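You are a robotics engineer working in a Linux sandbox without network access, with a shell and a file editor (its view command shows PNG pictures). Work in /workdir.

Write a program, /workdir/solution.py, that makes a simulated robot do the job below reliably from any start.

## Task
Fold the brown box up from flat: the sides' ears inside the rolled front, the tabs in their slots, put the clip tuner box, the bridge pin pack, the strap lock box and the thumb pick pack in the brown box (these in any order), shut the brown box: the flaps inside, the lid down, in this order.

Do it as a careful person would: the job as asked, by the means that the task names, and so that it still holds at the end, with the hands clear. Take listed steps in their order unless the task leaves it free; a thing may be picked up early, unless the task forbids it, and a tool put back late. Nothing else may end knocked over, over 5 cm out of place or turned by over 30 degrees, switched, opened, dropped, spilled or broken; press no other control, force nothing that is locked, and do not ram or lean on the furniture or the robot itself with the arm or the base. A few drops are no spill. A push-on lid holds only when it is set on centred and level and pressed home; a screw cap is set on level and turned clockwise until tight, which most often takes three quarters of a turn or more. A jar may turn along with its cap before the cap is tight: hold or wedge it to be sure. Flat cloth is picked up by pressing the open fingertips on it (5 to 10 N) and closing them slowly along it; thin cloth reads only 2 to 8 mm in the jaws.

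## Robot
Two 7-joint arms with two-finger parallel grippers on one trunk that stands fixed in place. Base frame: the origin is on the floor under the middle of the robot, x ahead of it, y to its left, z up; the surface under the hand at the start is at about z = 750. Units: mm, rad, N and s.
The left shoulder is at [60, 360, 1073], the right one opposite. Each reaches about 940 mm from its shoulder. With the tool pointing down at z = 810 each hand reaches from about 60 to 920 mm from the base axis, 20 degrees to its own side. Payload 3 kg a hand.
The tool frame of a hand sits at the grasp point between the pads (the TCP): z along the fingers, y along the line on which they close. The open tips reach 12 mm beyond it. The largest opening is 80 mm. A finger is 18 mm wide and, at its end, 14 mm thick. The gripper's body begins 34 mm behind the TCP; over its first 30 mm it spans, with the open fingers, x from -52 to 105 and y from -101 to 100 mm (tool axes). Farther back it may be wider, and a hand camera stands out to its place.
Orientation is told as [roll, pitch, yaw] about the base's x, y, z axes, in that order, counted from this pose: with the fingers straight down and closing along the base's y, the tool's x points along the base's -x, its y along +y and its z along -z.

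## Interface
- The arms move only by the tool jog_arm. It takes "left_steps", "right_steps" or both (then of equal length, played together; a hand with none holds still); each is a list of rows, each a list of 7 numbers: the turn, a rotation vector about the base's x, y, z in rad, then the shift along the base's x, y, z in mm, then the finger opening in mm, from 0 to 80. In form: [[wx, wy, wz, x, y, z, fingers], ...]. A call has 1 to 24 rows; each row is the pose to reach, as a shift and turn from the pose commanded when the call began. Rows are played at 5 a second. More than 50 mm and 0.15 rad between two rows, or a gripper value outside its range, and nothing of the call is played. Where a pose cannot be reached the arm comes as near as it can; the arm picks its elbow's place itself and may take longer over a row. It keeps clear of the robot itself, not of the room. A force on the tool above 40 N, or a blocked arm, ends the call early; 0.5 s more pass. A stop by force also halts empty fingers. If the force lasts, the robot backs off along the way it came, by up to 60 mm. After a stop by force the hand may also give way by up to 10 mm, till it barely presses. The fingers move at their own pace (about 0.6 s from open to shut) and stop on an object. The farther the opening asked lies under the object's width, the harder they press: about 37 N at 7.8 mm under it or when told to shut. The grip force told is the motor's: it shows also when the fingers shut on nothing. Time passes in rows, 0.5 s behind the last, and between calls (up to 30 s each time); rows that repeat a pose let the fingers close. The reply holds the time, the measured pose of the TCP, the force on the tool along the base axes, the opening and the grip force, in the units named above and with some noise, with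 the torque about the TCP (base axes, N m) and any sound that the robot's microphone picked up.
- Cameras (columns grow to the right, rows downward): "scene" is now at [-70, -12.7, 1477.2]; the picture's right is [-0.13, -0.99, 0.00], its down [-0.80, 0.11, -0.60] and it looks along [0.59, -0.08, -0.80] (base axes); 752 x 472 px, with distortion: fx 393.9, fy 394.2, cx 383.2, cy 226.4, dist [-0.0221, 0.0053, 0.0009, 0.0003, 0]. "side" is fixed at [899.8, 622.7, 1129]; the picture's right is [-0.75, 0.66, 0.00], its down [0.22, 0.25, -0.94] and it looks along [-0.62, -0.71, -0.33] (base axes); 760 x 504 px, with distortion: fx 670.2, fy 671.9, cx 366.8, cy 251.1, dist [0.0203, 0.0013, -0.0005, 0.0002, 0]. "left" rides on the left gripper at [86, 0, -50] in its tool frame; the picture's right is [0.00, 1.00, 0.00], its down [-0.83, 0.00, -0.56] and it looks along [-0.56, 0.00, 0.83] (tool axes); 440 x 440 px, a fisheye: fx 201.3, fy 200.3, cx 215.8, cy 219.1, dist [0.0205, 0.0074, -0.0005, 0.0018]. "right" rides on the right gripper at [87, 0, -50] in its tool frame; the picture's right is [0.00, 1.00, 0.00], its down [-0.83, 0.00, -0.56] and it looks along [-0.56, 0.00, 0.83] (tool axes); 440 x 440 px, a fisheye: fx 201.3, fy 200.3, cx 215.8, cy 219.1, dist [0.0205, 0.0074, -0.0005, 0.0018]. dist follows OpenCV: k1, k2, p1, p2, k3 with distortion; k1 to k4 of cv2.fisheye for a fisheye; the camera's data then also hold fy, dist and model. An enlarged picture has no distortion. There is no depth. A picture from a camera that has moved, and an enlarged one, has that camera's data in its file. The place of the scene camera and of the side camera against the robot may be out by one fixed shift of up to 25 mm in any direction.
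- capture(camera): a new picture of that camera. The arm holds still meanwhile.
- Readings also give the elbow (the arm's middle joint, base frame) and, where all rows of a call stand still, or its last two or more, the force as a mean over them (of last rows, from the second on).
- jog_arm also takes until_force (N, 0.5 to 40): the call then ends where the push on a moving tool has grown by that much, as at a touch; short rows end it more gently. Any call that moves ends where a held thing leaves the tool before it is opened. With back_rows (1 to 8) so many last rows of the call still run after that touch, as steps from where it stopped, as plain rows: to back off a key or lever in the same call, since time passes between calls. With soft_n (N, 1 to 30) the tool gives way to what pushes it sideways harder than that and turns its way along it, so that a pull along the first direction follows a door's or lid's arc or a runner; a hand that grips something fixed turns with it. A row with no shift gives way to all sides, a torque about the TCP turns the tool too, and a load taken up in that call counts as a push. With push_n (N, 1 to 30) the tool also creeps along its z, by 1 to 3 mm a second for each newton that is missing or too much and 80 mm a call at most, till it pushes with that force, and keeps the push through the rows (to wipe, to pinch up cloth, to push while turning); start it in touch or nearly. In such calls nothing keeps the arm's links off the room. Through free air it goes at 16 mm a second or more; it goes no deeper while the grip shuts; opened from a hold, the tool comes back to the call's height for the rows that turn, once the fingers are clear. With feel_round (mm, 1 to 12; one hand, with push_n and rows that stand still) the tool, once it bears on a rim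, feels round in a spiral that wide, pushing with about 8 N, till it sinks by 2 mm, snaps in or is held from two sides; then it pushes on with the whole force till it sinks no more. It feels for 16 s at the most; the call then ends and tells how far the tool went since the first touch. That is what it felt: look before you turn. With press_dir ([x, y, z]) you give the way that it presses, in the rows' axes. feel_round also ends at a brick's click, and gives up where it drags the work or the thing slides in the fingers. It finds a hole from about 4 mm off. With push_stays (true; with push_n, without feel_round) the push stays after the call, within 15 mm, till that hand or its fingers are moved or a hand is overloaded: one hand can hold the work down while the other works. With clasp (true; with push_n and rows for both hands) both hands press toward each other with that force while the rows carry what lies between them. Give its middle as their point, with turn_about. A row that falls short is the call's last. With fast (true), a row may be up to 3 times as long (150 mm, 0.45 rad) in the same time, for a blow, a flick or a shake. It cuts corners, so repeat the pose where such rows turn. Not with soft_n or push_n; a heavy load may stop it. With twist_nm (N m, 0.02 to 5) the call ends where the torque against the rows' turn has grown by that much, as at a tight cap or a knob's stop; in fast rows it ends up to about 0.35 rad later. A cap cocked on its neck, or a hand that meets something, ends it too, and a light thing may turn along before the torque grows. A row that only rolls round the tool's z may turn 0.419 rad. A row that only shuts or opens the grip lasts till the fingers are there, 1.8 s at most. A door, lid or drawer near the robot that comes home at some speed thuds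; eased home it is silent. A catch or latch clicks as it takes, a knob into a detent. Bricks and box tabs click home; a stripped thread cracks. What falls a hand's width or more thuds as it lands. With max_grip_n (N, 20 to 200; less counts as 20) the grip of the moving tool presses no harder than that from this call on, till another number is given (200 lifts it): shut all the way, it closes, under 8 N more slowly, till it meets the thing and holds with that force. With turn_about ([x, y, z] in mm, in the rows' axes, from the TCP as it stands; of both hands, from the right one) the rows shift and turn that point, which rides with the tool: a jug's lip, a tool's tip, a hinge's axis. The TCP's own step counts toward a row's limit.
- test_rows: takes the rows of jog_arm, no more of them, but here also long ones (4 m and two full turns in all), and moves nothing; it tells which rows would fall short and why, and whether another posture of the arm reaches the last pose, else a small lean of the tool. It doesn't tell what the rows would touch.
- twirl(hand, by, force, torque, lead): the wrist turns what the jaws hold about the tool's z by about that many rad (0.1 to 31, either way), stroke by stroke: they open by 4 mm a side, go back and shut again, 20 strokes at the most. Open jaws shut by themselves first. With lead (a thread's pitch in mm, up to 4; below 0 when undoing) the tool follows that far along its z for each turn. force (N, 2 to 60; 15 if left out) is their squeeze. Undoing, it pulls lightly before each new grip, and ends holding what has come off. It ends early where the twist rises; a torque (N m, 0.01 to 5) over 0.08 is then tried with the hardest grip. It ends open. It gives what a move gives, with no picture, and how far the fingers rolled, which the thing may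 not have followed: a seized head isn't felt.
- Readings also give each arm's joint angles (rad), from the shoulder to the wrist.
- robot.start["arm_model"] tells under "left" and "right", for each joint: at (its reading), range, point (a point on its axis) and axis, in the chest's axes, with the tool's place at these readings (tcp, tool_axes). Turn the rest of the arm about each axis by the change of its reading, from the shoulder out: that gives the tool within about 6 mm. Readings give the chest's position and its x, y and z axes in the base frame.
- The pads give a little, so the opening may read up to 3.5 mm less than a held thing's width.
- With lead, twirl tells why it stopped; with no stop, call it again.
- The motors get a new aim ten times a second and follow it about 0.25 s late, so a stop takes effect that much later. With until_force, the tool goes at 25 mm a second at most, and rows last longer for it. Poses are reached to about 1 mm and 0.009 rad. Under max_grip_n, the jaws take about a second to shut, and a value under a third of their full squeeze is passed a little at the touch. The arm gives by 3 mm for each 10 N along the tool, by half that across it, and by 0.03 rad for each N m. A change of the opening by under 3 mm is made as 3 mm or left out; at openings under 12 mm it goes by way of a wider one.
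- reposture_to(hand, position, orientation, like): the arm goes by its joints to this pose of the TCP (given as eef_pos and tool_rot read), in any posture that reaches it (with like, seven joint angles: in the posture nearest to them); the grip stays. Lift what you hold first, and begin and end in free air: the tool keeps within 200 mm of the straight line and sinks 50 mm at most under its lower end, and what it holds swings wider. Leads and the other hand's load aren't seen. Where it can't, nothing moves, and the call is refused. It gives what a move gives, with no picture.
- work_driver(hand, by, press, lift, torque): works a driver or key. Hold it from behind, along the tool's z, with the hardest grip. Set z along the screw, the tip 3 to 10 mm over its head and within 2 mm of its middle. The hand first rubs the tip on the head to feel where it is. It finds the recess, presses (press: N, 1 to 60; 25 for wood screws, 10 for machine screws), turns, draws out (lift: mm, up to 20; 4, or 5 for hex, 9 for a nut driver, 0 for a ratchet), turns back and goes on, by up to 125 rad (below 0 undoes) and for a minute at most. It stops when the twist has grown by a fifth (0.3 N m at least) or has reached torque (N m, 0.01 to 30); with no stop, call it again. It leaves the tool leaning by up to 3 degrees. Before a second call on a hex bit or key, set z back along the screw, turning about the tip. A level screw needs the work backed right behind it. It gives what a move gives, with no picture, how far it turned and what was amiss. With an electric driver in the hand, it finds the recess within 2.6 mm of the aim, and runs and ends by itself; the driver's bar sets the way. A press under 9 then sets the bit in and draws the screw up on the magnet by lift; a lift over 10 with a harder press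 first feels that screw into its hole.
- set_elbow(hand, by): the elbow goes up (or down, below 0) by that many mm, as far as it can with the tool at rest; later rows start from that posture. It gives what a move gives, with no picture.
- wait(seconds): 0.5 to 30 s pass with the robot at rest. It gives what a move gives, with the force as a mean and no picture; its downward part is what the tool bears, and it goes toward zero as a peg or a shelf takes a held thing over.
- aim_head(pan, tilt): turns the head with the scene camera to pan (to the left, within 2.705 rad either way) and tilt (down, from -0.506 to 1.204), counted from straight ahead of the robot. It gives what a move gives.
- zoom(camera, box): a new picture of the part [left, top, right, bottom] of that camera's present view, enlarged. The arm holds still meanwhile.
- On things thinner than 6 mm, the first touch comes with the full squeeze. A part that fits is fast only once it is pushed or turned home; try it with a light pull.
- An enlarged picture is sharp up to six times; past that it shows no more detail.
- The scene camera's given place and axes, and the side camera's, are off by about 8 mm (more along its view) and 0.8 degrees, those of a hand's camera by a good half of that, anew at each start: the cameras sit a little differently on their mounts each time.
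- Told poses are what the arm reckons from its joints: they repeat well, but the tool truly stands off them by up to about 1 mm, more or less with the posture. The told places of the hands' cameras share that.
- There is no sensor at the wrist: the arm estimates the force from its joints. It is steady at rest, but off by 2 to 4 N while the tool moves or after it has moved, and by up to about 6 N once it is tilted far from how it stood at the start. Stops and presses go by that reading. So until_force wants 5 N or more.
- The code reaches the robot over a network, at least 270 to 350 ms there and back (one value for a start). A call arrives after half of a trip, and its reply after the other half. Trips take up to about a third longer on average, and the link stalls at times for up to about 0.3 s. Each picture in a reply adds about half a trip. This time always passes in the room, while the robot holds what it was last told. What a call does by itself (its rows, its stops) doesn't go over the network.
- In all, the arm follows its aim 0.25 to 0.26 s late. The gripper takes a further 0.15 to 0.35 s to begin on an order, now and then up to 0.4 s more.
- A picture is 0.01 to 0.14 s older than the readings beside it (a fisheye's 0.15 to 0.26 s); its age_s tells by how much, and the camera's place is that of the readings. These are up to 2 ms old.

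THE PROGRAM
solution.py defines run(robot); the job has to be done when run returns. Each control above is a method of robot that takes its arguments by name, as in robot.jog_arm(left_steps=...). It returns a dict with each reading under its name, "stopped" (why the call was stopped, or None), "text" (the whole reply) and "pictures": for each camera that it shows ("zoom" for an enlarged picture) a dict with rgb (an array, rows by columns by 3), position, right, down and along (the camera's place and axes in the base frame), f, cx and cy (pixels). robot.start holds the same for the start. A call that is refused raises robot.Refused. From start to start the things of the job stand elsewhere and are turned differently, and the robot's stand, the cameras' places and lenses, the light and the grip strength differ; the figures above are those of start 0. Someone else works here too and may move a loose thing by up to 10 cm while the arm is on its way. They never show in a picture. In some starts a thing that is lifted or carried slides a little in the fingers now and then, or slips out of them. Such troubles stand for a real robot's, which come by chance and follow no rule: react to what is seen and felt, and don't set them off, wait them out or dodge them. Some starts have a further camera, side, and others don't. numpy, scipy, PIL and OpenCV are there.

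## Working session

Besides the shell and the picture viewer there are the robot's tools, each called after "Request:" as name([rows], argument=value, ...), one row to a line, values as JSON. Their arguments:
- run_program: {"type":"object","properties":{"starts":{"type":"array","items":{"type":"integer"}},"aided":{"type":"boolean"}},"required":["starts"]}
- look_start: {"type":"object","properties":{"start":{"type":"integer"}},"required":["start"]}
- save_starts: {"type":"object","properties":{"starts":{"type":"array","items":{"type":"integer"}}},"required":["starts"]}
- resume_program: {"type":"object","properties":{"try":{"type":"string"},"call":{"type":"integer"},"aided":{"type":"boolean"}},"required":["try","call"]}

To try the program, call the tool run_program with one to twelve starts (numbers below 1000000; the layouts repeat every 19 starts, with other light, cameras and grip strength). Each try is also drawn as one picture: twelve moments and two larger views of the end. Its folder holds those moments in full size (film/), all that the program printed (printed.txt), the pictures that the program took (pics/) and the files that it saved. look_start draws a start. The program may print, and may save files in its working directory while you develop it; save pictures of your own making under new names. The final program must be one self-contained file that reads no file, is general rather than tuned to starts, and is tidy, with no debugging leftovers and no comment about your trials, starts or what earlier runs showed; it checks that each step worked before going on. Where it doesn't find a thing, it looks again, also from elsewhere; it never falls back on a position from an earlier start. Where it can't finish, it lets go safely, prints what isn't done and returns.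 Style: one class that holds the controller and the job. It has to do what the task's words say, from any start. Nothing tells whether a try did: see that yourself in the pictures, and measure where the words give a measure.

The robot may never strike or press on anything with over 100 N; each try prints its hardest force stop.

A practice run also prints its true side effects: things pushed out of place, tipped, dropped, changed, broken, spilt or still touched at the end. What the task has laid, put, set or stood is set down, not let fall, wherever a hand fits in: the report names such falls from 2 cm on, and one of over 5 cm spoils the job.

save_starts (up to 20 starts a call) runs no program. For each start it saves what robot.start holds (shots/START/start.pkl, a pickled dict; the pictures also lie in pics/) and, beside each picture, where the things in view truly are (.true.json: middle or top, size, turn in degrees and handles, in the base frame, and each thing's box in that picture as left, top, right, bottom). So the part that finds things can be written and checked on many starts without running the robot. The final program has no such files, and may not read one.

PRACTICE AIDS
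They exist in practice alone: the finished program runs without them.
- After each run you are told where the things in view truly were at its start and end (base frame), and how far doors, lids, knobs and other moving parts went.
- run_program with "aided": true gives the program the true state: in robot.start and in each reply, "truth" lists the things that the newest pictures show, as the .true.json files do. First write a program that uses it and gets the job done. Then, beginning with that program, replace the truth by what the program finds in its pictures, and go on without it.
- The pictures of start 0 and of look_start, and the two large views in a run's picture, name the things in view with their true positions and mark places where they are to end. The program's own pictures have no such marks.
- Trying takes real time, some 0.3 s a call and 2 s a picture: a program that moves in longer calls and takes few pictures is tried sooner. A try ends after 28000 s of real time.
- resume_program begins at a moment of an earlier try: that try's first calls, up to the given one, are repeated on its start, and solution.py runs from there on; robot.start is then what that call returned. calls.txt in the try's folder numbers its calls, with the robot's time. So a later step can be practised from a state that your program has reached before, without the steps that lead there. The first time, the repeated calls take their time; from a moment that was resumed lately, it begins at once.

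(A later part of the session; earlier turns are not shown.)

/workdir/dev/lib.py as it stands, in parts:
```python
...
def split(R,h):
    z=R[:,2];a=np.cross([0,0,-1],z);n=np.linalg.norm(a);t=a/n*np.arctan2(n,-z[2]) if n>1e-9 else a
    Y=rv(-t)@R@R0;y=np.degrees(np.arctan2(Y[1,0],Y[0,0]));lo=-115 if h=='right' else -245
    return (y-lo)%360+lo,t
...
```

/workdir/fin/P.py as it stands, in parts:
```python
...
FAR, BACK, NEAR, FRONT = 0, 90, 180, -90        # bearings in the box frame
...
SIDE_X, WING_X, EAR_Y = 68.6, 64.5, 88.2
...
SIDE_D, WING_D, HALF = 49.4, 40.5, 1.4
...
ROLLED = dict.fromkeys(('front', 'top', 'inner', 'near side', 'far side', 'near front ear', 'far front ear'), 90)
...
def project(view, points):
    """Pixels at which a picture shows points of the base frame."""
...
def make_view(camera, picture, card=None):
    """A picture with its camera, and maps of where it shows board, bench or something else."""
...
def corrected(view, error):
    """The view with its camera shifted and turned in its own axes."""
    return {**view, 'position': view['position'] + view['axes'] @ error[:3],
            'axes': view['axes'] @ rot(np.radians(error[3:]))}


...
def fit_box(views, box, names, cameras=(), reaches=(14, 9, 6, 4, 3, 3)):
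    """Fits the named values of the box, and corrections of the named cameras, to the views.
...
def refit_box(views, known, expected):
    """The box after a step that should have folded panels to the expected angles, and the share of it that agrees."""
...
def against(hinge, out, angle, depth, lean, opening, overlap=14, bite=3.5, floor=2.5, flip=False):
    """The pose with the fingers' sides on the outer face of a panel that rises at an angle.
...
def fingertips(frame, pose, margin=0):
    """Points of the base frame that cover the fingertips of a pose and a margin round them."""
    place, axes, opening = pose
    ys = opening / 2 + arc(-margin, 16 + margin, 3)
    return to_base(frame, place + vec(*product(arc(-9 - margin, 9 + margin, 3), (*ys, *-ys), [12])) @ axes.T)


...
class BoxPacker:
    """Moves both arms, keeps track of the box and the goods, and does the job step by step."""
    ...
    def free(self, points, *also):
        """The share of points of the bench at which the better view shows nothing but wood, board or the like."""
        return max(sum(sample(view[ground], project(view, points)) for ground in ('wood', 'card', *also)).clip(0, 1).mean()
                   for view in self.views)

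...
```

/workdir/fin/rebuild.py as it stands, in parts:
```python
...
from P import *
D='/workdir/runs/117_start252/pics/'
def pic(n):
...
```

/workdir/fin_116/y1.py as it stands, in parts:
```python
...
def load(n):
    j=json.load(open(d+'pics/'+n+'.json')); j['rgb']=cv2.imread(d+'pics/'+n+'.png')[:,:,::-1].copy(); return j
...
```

View /tmp/marker.png

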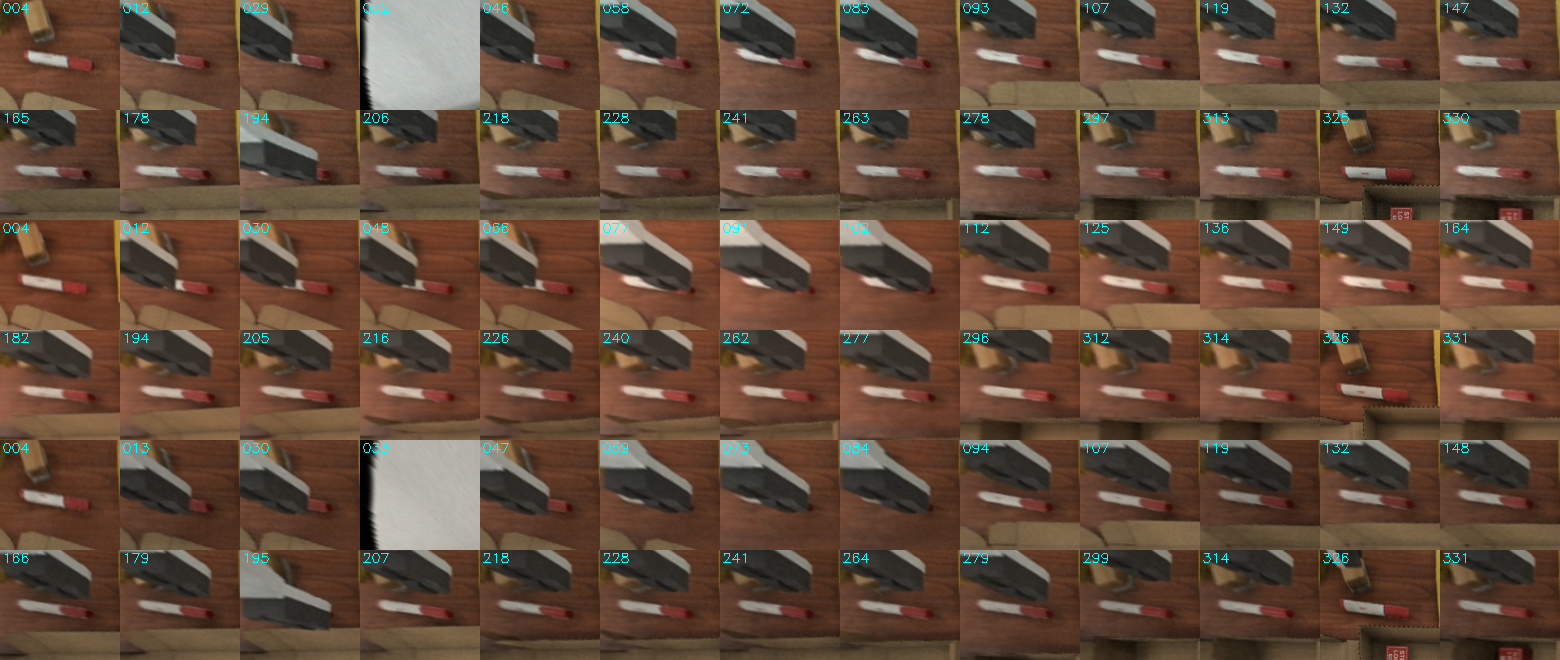

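View /workdir/runs/120_start276/film.png

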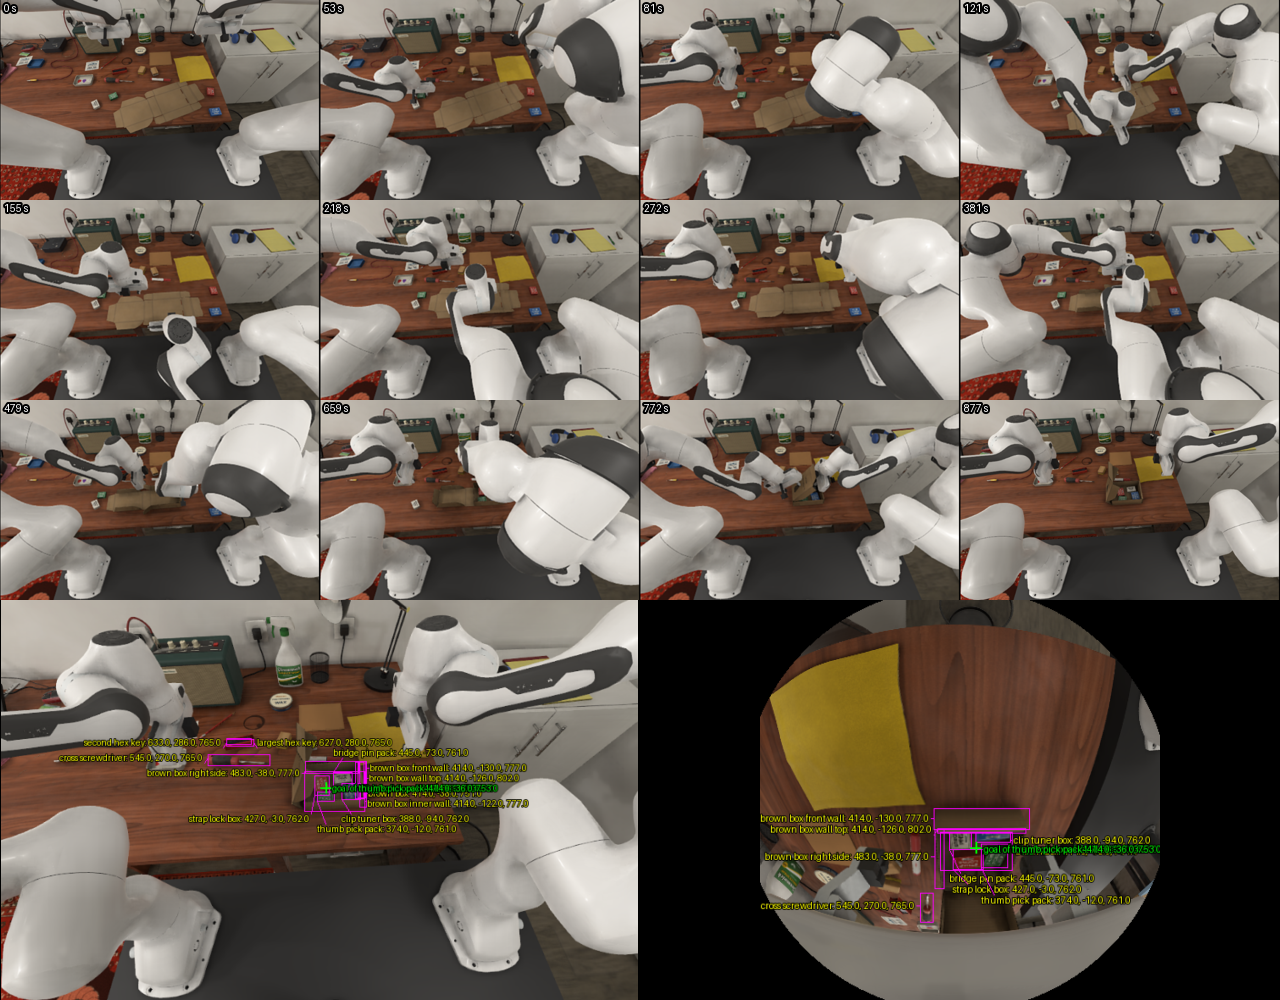

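```bash
cd /workdir; python3 - <<'EOF'
import glob, json, numpy as np, cv2, sys
sys.path.insert(0,'fin')
from P import *
from PIL import Image
rows=[]
for r in ('120_start271','120_start283','120_start290','116_start245'):
    tiles=[]
    for f in sorted(glob.glob(f'runs/{r}/pics/*_right.png')+glob.glob(f'runs/{r}/pics/*_left.png'))[-9:]:
        j=json.load(open(f[:-4]+'.json')); p={k:(np.array(v) if isinstance(v,list) else v) for k,v in j.items()}
        rgb=np.array(Image.open(f).convert('RGB')); v={**p,'axes':np.array([p['right'],p['down'],p['along']]).T}
        X,Y=np.meshgrid(np.arange(700,360,-2.),np.arange(200,-130,-2.),indexing='ij')
        uv=project(v,np.stack([X,Y,np.full_like(X,758)],-1)).astype(np.float32)
        t=cv2.remap(rgb,uv[...,0],uv[...,1],cv2.INTER_LINEAR)
        cv2.putText(t,f.split('/')[-1][:5],(2,12),0,.45,(0,255,255),1); tiles.append(t)
    rows+=[np.hstack(tiles)]
Image.fromarray(np.vstack(rows)).save('/tmp/marker.png')
D='runs/120_start276/'
ims=[np.array(Image.open(D+'pics/'+n+'.png').convert('RGB'))[40:400,40:400] for n in ('378_left','395_left','416_left','437_left','379_right','396_right','417_right','438_right')]
f=[np.array(Image.open(x).convert('RGB')) for x in sorted(glob.glob(D+'film/*'))[-2:]]
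f=[cv2.resize(x[110:330,270:600],(720,480),interpolation=cv2.INTER_CUBIC) for x in f]
Image.fromarray(np.vstack([np.hstack(ims[:4]),np.hstack(ims[4:]),np.hstack(f)])).save('/tmp/lid.png')
EOF
for s in 271 283 290; do tail -42 runs/120_start$s/calls.txt | tr '\n' ';' | sed 's/ s jog_arm//g'; echo; done
```

```text
329 713.2 s capture;330 713.8 s capture;331 719.7 s reposture_to;332 721.8;333 723.2;334 724.8;335 727.8;336 729.8;337 731.2;338 732.8;339 738.4;340 740.6;341 743.0;342 744.8;343 746.8;344 748.4 s reposture_to;345 748.6 s capture;346 749.3 s capture;347 751.7;348 753.1;349 754.9;350 758.5;351 760.3;352 762.0;353 763.8;354 766.8;355 768.0;356 769.6;357 772.2;358 773.6;359 775.2;360 777.2;361 778.8;362 780.8;363 782.6;364 782.9 s capture;365 783.5 s capture;366 786.6;367 786.9 s capture;368 787.4 s capture;369 790.4;370 792.3;
359 778.3 s capture;360 778.9 s capture;361 784.8 s reposture_to;362 786.7;363 788.2;364 789.8;365 792.7;366 794.8;367 796.3;368 797.9;369 803.6;370 805.9;371 808.4;372 810.5;373 813.1;374 814.5 s reposture_to;375 814.9 s capture;376 815.5 s capture;377 818.1;378 819.5;379 821.1;380 825.0;381 827.6;382 829.3;383 831.3;384 834.4;385 835.6;386 837.2;387 839.9;388 841.4;389 843.1;390 845.0;391 846.6;392 848.9;393 850.9;394 851.3 s capture;395 851.9 s capture;396 855.4;397 855.7 s capture;398 856.4 s capture;399 859.6;400 861.4;
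338 724.1 s capture;339 724.7 s capture;340 730.7 s reposture_to;341 732.7;342 734.7;343 736.3;344 739.2;345 741.8;346 744.0;347 745.6;348 751.4;349 753.6;350 756.1;351 757.9;352 760.5;353 762.0 s reposture_to;354 762.3 s capture;355 763.0 s capture;356 765.6;357 767.0;358 768.7;359 772.6;360 774.4;361 776.2;362 778.2;363 781.4;364 782.6;365 784.3;366 786.9;367 788.4;368 790.0;369 791.8;370 793.5;371 795.5;372 797.4;373 797.7 s capture;374 798.3 s capture;375 801.2;376 801.6 s capture;377 802.1 s capture;378 805.0;379 806.9;
```

View /tmp/marker.png

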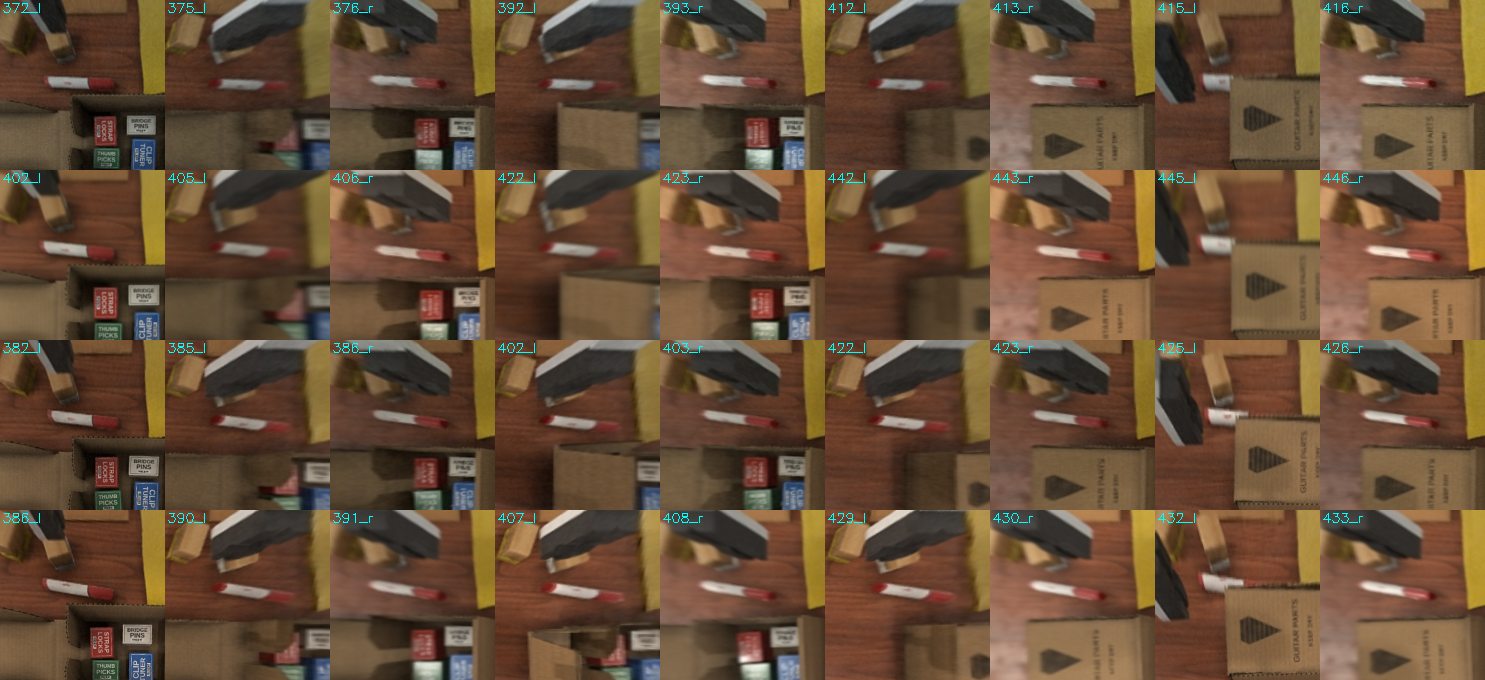

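View /tmp/lid.png

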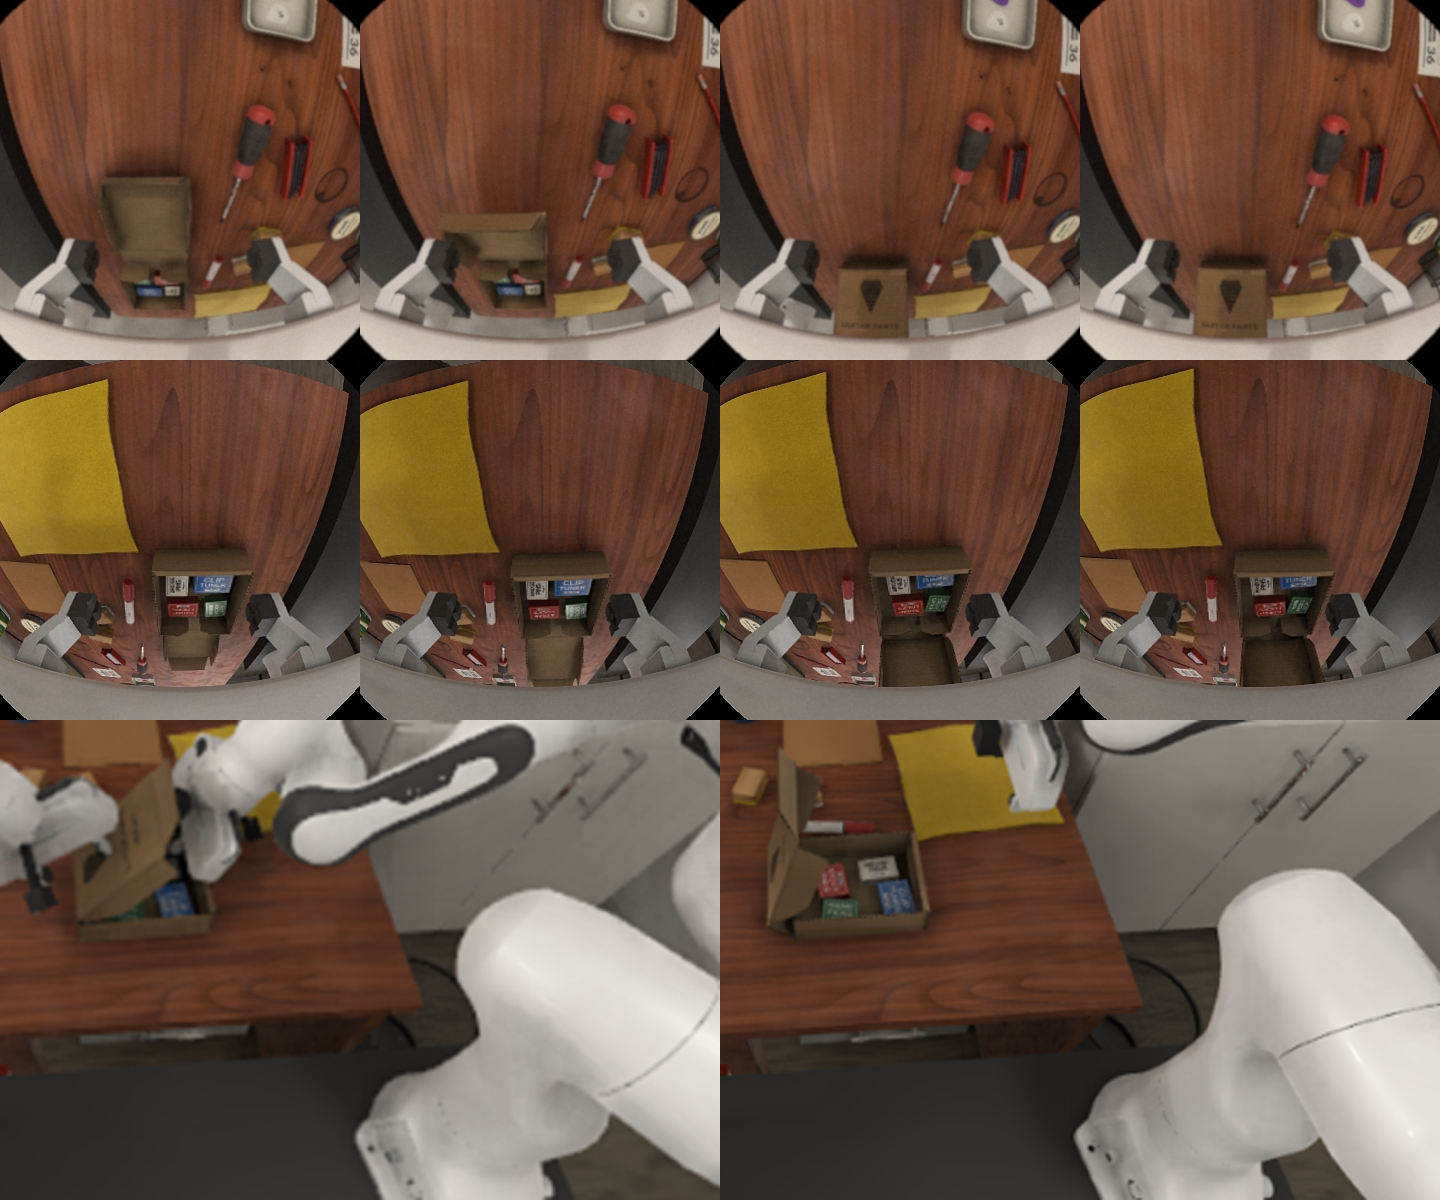

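```bash
cd /workdir; python3 - <<'EOF'
import glob, json, numpy as np, cv2, sys
sys.path.insert(0,'fin')
from P import *
from PIL import Image
rows=[]
for r,a in (('120_start271',93),('120_start283',112),('120_start290',94),('117_start252',94),('116_start245',0)):
    tiles=[]
    fs=sorted(glob.glob(f'runs/{r}/pics/*_right.png'))
    if not a: a=95
    for f in [f for f in fs if int(f.split('/')[-1][:3])>=a][:10]:
        j=json.load(open(f[:-4]+'.json')); p={k:(np.array(v) if isinstance(v,list) else v) for k,v in j.items()}
        rgb=np.array(Image.open(f).convert('RGB')); v={**p,'axes':np.array([p['right'],p['down'],p['along']]).T}
        X,Y=np.meshgrid(np.arange(570,440,-.7),np.arange(150,-70,-1.45),indexing='ij')
        uv=project(v,np.stack([X,Y,np.full_like(X,758)],-1)).astype(np.float32)
        t=cv2.remap(rgb,uv[...,0],uv[...,1],cv2.INTER_CUBIC); t[50,::4]=(0,255,0); t[100,::4]=(0,255,0)
        cv2.putText(t,f.split('/')[-1][:3],(2,12),0,.45,(0,255,255),1); tiles.append(t)
    tiles+= [np.zeros_like(tiles[0])]*(10-len(tiles))
    rows+=[np.hstack(tiles)]
Image.fromarray(np.vstack(rows)).save('/tmp/marker.png')
EOF
for s in 271 283 290; do echo $s; grep capture runs/120_start$s/calls.txt | awk '{printf "%s:%s ",$1,$2}' | cut -c1-520; echo; ls runs/120_start$s/film | tr '\n' ' '; done
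```

```text
271
1:0.2 3:4.4 4:5.0 9:20.4 10:21.1 12:39.4 22:57.5 23:58.1 25:67.7 35:85.9 36:86.5 44:103.8 45:104.4 55:126.2 56:126.8 64:146.2 65:146.8 72:162.6 73:163.2 84:186.9 85:187.5 94:208.6 95:209.2 105:237.1 106:237.7 118:264.0 119:264.6 134:301.9 135:302.6 145:326.5 146:327.1 160:357.5 161:358.1 171:382.1 172:382.7 181:404.1 182:404.7 190:429.7 191:430.3 202:459.1 203:459.7 222:509.8 223:510.3 236:540.5 237:541.0 254:576.5 255:577.1 257:580.3 266:599.3 269:604.9 270:605.4 272:609.0 281:627.4 285:632.8 286:633.4 288:635.4 2

00_0s.png 01_39s.png 02_80s.png 03_102s.png 04_133s.png 05_194s.png 06_243s.png 07_342s.png 08_425s.png 09_531s.png 10_731s.png 11_792s.png 283
1:0.2 3:4.3 4:5.0 9:21.0 10:21.8 12:40.5 23:58.5 24:59.1 26:67.2 37:87.4 38:88.0 40:97.3 51:117.0 52:117.7 60:136.1 61:136.7 71:161.4 72:162.1 80:182.1 81:183.0 88:199.3 89:199.9 99:223.5 100:224.1 109:244.8 110:245.4 120:272.8 121:273.4 133:301.7 134:302.3 149:338.3 150:339.0 160:362.6 161:363.2 170:384.6 171:385.3 180:407.3 181:407.9 189:437.3 190:437.9 202:464.6 203:465.3 222:516.7 223:517.3 236:548.2 237:549.0 254:585.1 255:585.8 257:592.5 269:611.9 270:612.5 271:613.4 272:614.1 274:617.1 283:634.6 287:640.4 28

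00_0s.png 01_40s.png 02_80s.png 03_110s.png 04_143s.png 05_199s.png 06_253s.png 07_354s.png 08_453s.png 09_569s.png 10_785s.png 11_862s.png 290
1:0.2 3:4.5 4:5.3 9:21.2 10:22.0 12:40.6 22:58.9 23:59.5 25:69.0 35:88.1 36:88.8 44:106.5 45:107.0 55:129.3 56:129.9 64:149.4 65:150.2 72:166.6 73:167.3 83:191.1 84:191.8 93:212.8 94:213.7 104:240.0 105:240.7 118:268.4 119:269.1 134:303.9 135:304.5 145:327.7 146:328.4 160:358.4 161:359.0 171:382.0 172:382.8 181:405.5 182:406.1 190:431.1 191:431.8 202:457.1 203:457.6 223:506.5 224:507.2 237:538.1 238:538.7 255:575.3 256:575.9 258:578.6 267:597.9 270:602.8 271:603.4 273:606.2 282:623.5 286:629.2 287:629.8 289:631.9 2

00_0s.png 01_18s.png 02_76s.png 03_99s.png 04_144s.png 05_184s.png 06_261s.png 07_327s.png 08_462s.png 09_574s.png 10_754s.png 11_807s.png 
```

View /tmp/marker.png

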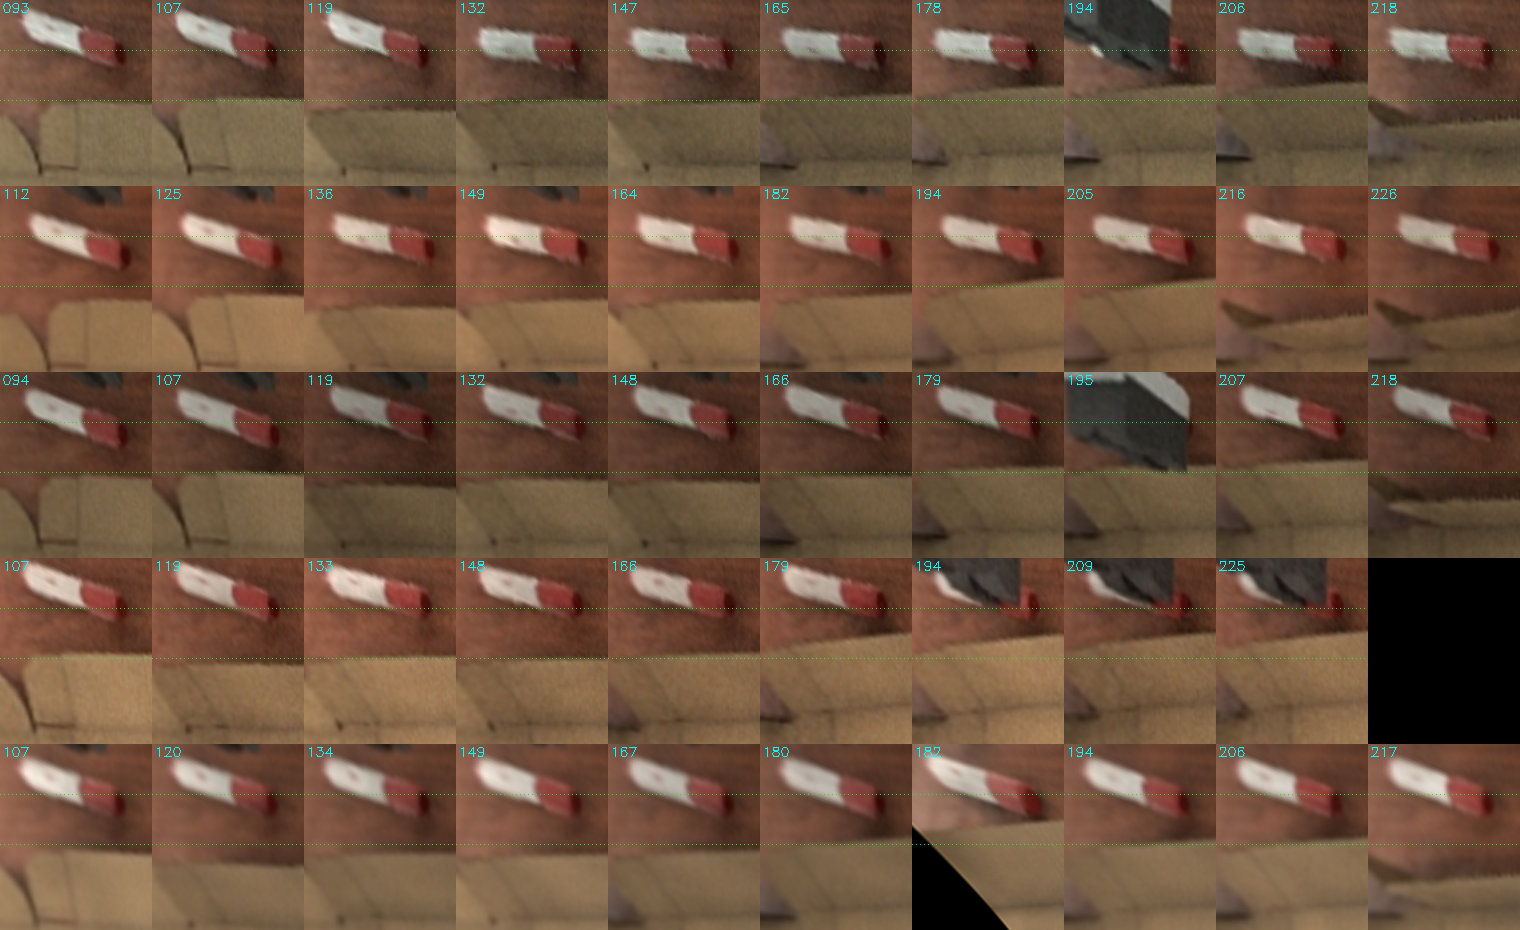

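```bash
cd /workdir; python3 - <<'EOF'
import glob, json, numpy as np, cv2, sys
from PIL import Image
tiles=[]
fs=[f for f in sorted(glob.glob('runs/120_start276/pics/*_left.png')) if int(f.split('/')[-1][:3])>=140]
for f in fs:
    j=json.load(open(f[:-4]+'.json'))
    if abs(j['position'][2]-1000)>25 or j['position'][1]<330: continue
    t=cv2.resize(np.array(Image.open(f).convert('RGB'))[170:340,125:255],None,fx=2,fy=2,interpolation=cv2.INTER_CUBIC)
    t=np.clip(t*1.5,0,255).astype(np.uint8); cv2.putText(t,f.split('/')[-1][:3],(2,14),0,.55,(0,255,255),1); tiles.append(t)
tiles=tiles[:18]; tiles+= [np.zeros_like(tiles[0])]*(18-len(tiles))
Image.fromarray(np.vstack([np.hstack(tiles[k:k+6]) for k in (0,6,12)])).save('/tmp/wing.png')
EOF
grep capture runs/120_start276/calls.txt | awk '{printf "%s:%s ",$1,$2}'; ls runs/120_start276/pics | grep left.png | cut -c1-3 | tr '\n' ' '
```

```text
1:0.2 3:3.8 4:4.4 9:18.9 10:19.5 12:38.6 22:58.4 23:58.9 25:68.0 35:86.3 36:86.9 44:104.2 45:104.8 57:137.8 58:138.4 66:157.9 67:158.4 74:174.3 75:174.9 86:199.1 87:199.9 96:220.7 97:221.2 108:247.5 109:248.2 121:273.8 122:274.4 137:313.9 138:314.6 148:337.8 149:338.4 159:363.6 160:364.2 169:386.4 170:387.0 178:412.2 179:412.7 190:437.4 191:437.9 211:490.1 212:490.8 225:521.0 226:521.6 243:556.8 244:557.4 246:564.0 255:582.1 258:586.7 259:587.3 261:590.0 270:608.1 274:613.7 275:614.3 277:618.5 287:636.6 288:637.1 290:639.1 299:657.3 303:663.1 304:663.6 306:667.7 316:687.7 317:688.4 319:690.6 328:709.8 332:716.9 333:717.6 348:755.9 349:756.5 368:792.9 369:793.5 388:830.1 389:830.7 408:868.1 409:868.6 000 003 011 015 028 045 057 074 085 095 109 121 135 150 168 180 193 204 214 227 250 265 284 288 297 300 317 331 348 351 361 364 374 378 395 416 437 458 
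```

View /tmp/wing.png

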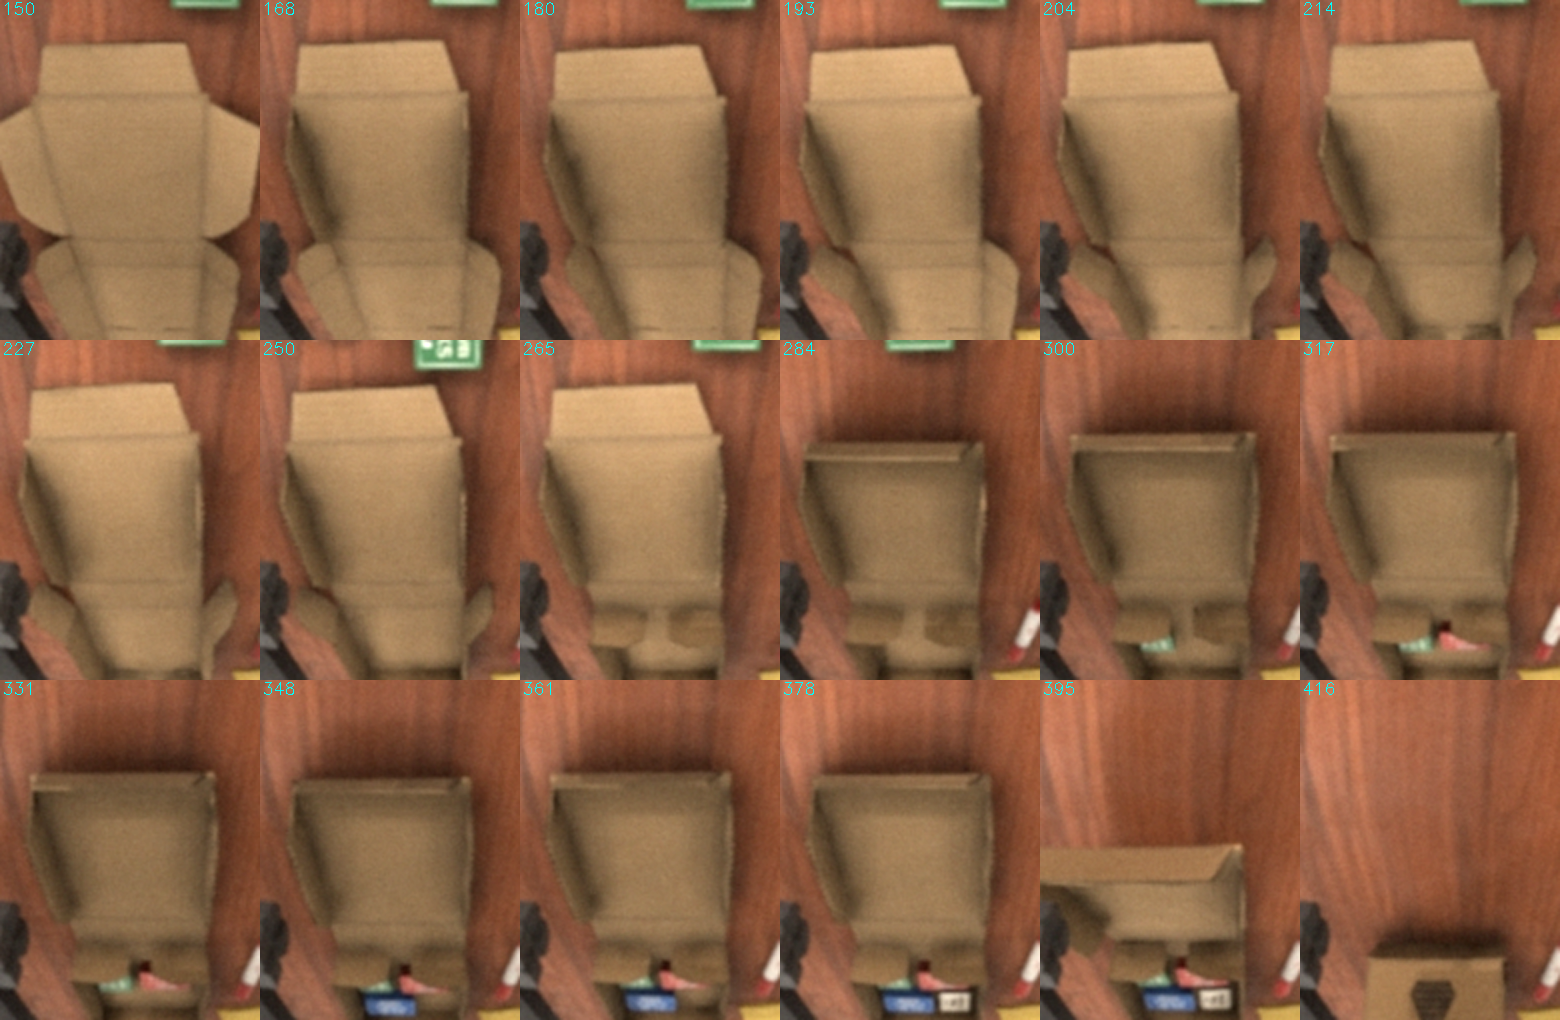

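```bash
cd /workdir; python3 - <<'EOF'
import glob, json, numpy as np, cv2, sys
from PIL import Image
def crop(f,b,k=2.4):
    t=cv2.resize(np.array(Image.open(f).convert('RGB'))[b[1]:b[3],b[0]:b[2]],(380,380),interpolation=cv2.INTER_CUBIC)
    t=np.clip(t*1.7,0,255).astype(np.uint8); cv2.putText(t,f.split('/')[1][-3:]+' '+f.split('/')[-1][:5],(2,14),0,.55,(0,255,255),1); return t
L=lambda r,h,k: sorted(glob.glob(f'runs/{r}/pics/*_{h}.png'))[k]
a=[crop('runs/120_start276/pics/395_left.png',(100,220,250,370))]+[crop(L(r,'left',-3),(100,220,250,370)) for r in ('116_start238','120_start271','120_start283')]
b=[crop('runs/120_start276/pics/396_right.png',(170,220,320,370))]+[crop(L(r,'right',-3),(170,220,320,370)) for r in ('116_start238','120_start271','120_start283')]
c=[crop(f'runs/120_start276/pics/{n}_right.png',(170,225,320,375)) for n in (417,438,459)]+[crop(sorted(glob.glob('runs/120_start276/film/*'))[-1],(270,125,390,245))]
Image.fromarray(np.vstack([np.hstack(x) for x in (a,b,c)])).save('/tmp/wing.png')
EOF
cd fin; cat > z3.py <<'EOF'
import json, glob, sys, multiprocessing as mp
import numpy as np, cv2
from PIL import Image
from P import *
cv2.setNumThreads(1)
def one(arg):
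    run, b0 = arg
    D=f'/workdir/runs/{run}/pics/'
    def pic(f):
        j=json.load(open(f[:-4]+'.json')); p={k:(np.array(v) if isinstance(v,list) else v) for k,v in j.items()}
        p['rgb']=np.array(Image.open(f).convert('RGB')); return p
    fs=sorted(glob.glob(D+'*_left.png')+glob.glob(D+'*_right.png'))[2:]
    hand=lambda f:f.split('_')[-1][:-4]
    views=[make_view(hand(f),pic(f)) for f in fs[:4]]
    box=dict(zip(('x','y','yaw'),b0[:3])); box=fit_box(views,box,['x','y','yaw'],HANDS,(20,14,12,12))[0]
    errors=fit_box(views[2:],box,[],HANDS,(20,12,8,5,3,3))[1]; card={v['camera']:v['colour'] for v in views}
    k=[i for i,f in enumerate(fs) if f.endswith(f'{b0[3]:03d}_right.png')][0]
    v=[corrected(make_view(hand(f),pic(f),card[hand(f)]),errors[hand(f)]) for f in fs[k-1:k+1]]
    b,a=refit_box(v,{'x':380,'y':b0[4],'yaw':0,'near side':42},{'far side':16})
    j=BoxPacker.__new__(BoxPacker); j.views=v; j.box=b
    out=[]
    for y in (55,70,35,15,-5,-25,-45):
        pose=against((SIDE_X,y,HALF),FAR,b['far side'],SIDE_D,7,0,12,-7.5,1.5)
        out.append(f"{y}:"+'/'.join(f'{j.free(fingertips(b,pose,m)):.2f}' for m in (3,6))+f"c{j.free(fingertips(b,pose,6),'cloth'):.2f}")
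    return run,{k:round(float(x),1) for k,x in b.items()},round(a,2),round(fingertips(b,pose)[:,0].max()),' '.join(out)
with mp.Pool(2) as p:
    for r in p.imap(one,[('120_start271',(330,4,-17,107,-44)),('120_start283',(345,21,-21,125,-44)),('120_start290',(330,4,-17,107,-44)),('117_start252',(330,4,-17,107,-44)),('116_start245',(345,21,-21,107,-44)),('120_start276',(371,-71,18,110,-40))]): print(*r)
EOF
python3 z3.py
```

```text
120_start271 {'x': 375.9, 'y': -41.7, 'yaw': -0.6, 'near side': 42.0, 'far side': 16.6} 0.73 516 55:0.96/0.93c0.93 70:0.98/0.98c0.98 35:0.94/0.88c0.88 15:0.96/0.93c0.93 -5:0.98/0.98c0.98 -25:0.87/0.86c0.92 -45:0.40/0.45c0.82
120_start283 {'x': 378.4, 'y': -46.2, 'yaw': -0.9, 'near side': 42.0, 'far side': 16.4} 0.71 518 55:0.89/0.86c0.86 70:0.96/0.95c0.95 35:0.82/0.78c0.78 15:0.93/0.92c0.92 -5:0.98/0.98c0.98 -25:0.74/0.74c0.89 -45:0.21/0.29c0.86
120_start290 {'x': 379.6, 'y': -40.6, 'yaw': -0.6, 'near side': 42.0, 'far side': 16.5} 0.76 520 55:0.91/0.89c0.89 70:0.99/0.97c0.97 35:0.78/0.74c0.74 15:0.86/0.84c0.84 -5:0.98/0.97c0.97 -25:0.90/0.88c0.93 -45:0.39/0.44c0.85
117_start252 {'x': 375.2, 'y': -39.6, 'yaw': -0.4, 'near side': 42.0, 'far side': 16.5} 0.71 515 55:0.98/0.98c0.98 70:0.99/0.99c0.99 35:0.98/0.94c0.94 15:0.97/0.92c0.92 -5:0.99/0.98c0.98 -25:0.99/0.99c0.99 -45:0.73/0.73c0.91
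116_start245 {'x': 372.0, 'y': -42.5, 'yaw': -1.2, 'near side': 42.0, 'far side': 17.3} 0.78 511 55:0.98/0.98c0.98 70:0.98/0.98c0.98 35:0.98/0.96c0.96 15:0.98/0.97c0.97 -5:0.98/0.99c0.99 -25:0.87/0.86c0.92 -45:0.53/0.55c0.85
120_start276 {'x': 374.4, 'y': -40.5, 'yaw': -1.0, 'near side': 42.0, 'far side': 15.1} 0.74 515 55:0.98/0.98c0.98 70:0.99/0.98c0.98 35:0.99/0.99c0.99 15:0.99/0.98c0.98 -5:0.97/0.93c0.93 -25:0.95/0.90c0.90 -45:0.98/0.96c0.96
```

View /tmp/wing.png

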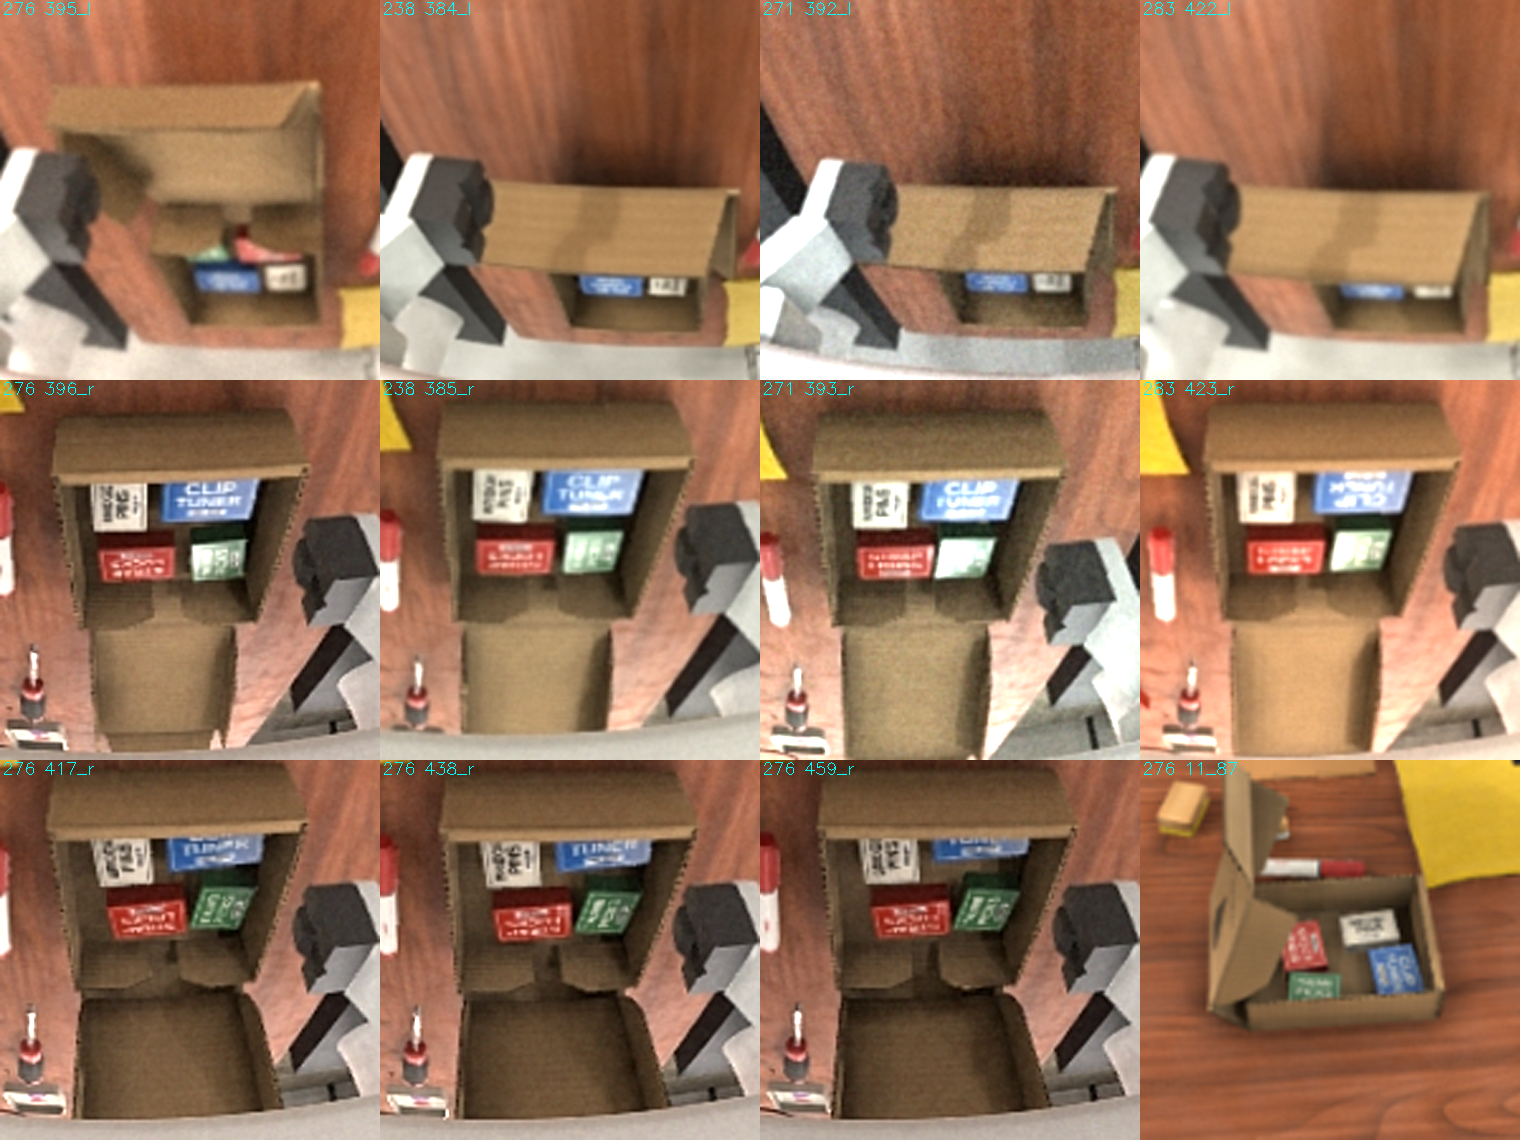

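```bash
cd /workdir; for f in runs/1[01]*_start*/log.txt; do grep -B3 "MARK.*raise the lid" $f | grep " look" | tail -1 | grep -o -E " (ba|li)=[-0-9/]*" | tr '\n' ' '; echo -n '|'; done | tr -s '|' | cut -c1-1500; echo; cd fin; cat > z4.py <<'EOF'
import json, glob, sys, multiprocessing as mp
import numpy as np, cv2
from PIL import Image
from P import *
cv2.setNumThreads(1)
def one(arg):
    run, b0, k, b1 = arg
    D=f'/workdir/runs/{run}/pics/'
    def pic(f):
        j=json.load(open(f[:-4]+'.json')); p={k:(np.array(v) if isinstance(v,list) else v) for k,v in j.items()}
        p['rgb']=np.array(Image.open(f).convert('RGB')); return p
    fs=sorted(glob.glob(D+'*_left.png')+glob.glob(D+'*_right.png'))[2:]
    hand=lambda f:f.split('_')[-1][:-4]
    views=[make_view(hand(f),pic(f)) for f in fs[:4]]
    box=dict(zip(('x','y','yaw'),b0[:3])); box=fit_box(views,box,['x','y','yaw'],HANDS,(20,14,12,12))[0]
    errors=fit_box(views[2:],box,[],HANDS,(20,12,8,5,3,3))[1]; card={v['camera']:v['colour'] for v in views}
    V=lambda k:[corrected(make_view(hand(f),pic(f),card[hand(f)]),errors[hand(f)]) for f in fs[k:k+2]]
    b={'x':b1[0],'y':b1[1],'yaw':0,**ROLLED,'near wing':91,'far wing':91,'near back ear':85,'far back ear':85,'flap':62}
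    b=refit_box(V(k-2),b,{'flap':62,'near back ear':85,'far back ear':85})[0]; f0=dict(b)
    b,a=refit_box(V(k),b,{'back':30}); c,a2=refit_box(V(k),b,{'back':b['back'],'lid':5,'flap':60})
    r=lambda b,*n:' '.join(f'{x}={b.get(x,0):.0f}' for x in n)
    return run,r(f0,'x','y','flap','near back ear','far back ear'),'->',r(b,'x','y','back'),round(a,2),r(c,'back','lid','flap'),round(a2,2)
with mp.Pool(2) as p:
    for r in p.imap(one,[('120_start276',(371,-71,18),-8,(412,-42)),('116_start238',(371,-71,18),-6,(412,-42)),('120_start271',(330,4,-17),-6,(410,-50)),('120_start283',(345,21,-21),-6,(412,-52)),('120_start290',(330,4,-17),-6,(411,-48)),('120_start266',(470,-182,3),-6,(460,-120))]): print(*r)
EOF
python3 z4.py; for s in 276 271; do grep -n "" ../runs/120_start$s/calls.txt | tail -1; done
```

```text
| ba=29 | ba=30 | ba=28 | ba=30 | ba=29 | ba=29 | ba=33 | ba=35 | ba=29 | ba=29 | ba=34 | ba=30 | ba=34 | ba=30 | ba=29 | ba=29 | ba=29 | ba=29 | ba=30 | ba=30 | ba=29 | ba=34 | ba=33 | ba=29 | ba=29 | ba=29 | ba=28 | ba=29 | ba=29 | ba=29 | ba=29 | ba=29 | ba=29 | ba=29 | ba=34 | ba=29 | ba=29 | ba=29 | ba=29 | ba=31 | ba=29 | ba=29 | ba=29 | ba=29 | ba=29 | ba=29 | ba=29 | ba=29 | ba=29 | ba=29 | ba=29 | ba=29 | ba=29 | ba=29 | ba=29 | ba=29 | ba=29 | ba=29 | ba=29 | ba=29 | ba=29 | ba=29 | ba=30 | ba=29 | ba=29 | ba=29 | ba=29 | ba=29 | ba=29 | ba=29 | ba=29 | ba=29 | ba=30 | ba=29 | ba=27 | ba=29 |

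120_start276 x=408 y=-54 flap=58 near back ear=86 far back ear=85 -> x=409 y=-44 back=19 0.94 back=21 lid=-3 flap=51 0.94
116_start238 x=409 y=-87 flap=63 near back ear=86 far back ear=84 -> x=410 y=-85 back=29 0.93 back=35 lid=-7 flap=62 0.92
120_start271 x=407 y=-56 flap=62 near back ear=84 far back ear=84 -> x=408 y=-53 back=30 0.88 back=30 lid=-0 flap=59 0.89
120_start283 x=414 y=-57 flap=60 near back ear=84 far back ear=84 -> x=415 y=-55 back=30 0.92 back=26 lid=8 flap=47 0.73
120_start290 x=409 y=-53 flap=61 near back ear=84 far back ear=84 -> x=411 y=-50 back=29 0.95 back=34 lid=-7 flap=57 0.97
120_start266 x=458 y=-125 flap=57 near back ear=86 far back ear=84 -> x=460 y=-124 back=29 0.88 back=32 lid=-4 flap=62 0.93
414:414 877.2 s jog_arm
370:370 792.3 s jog_arm
```

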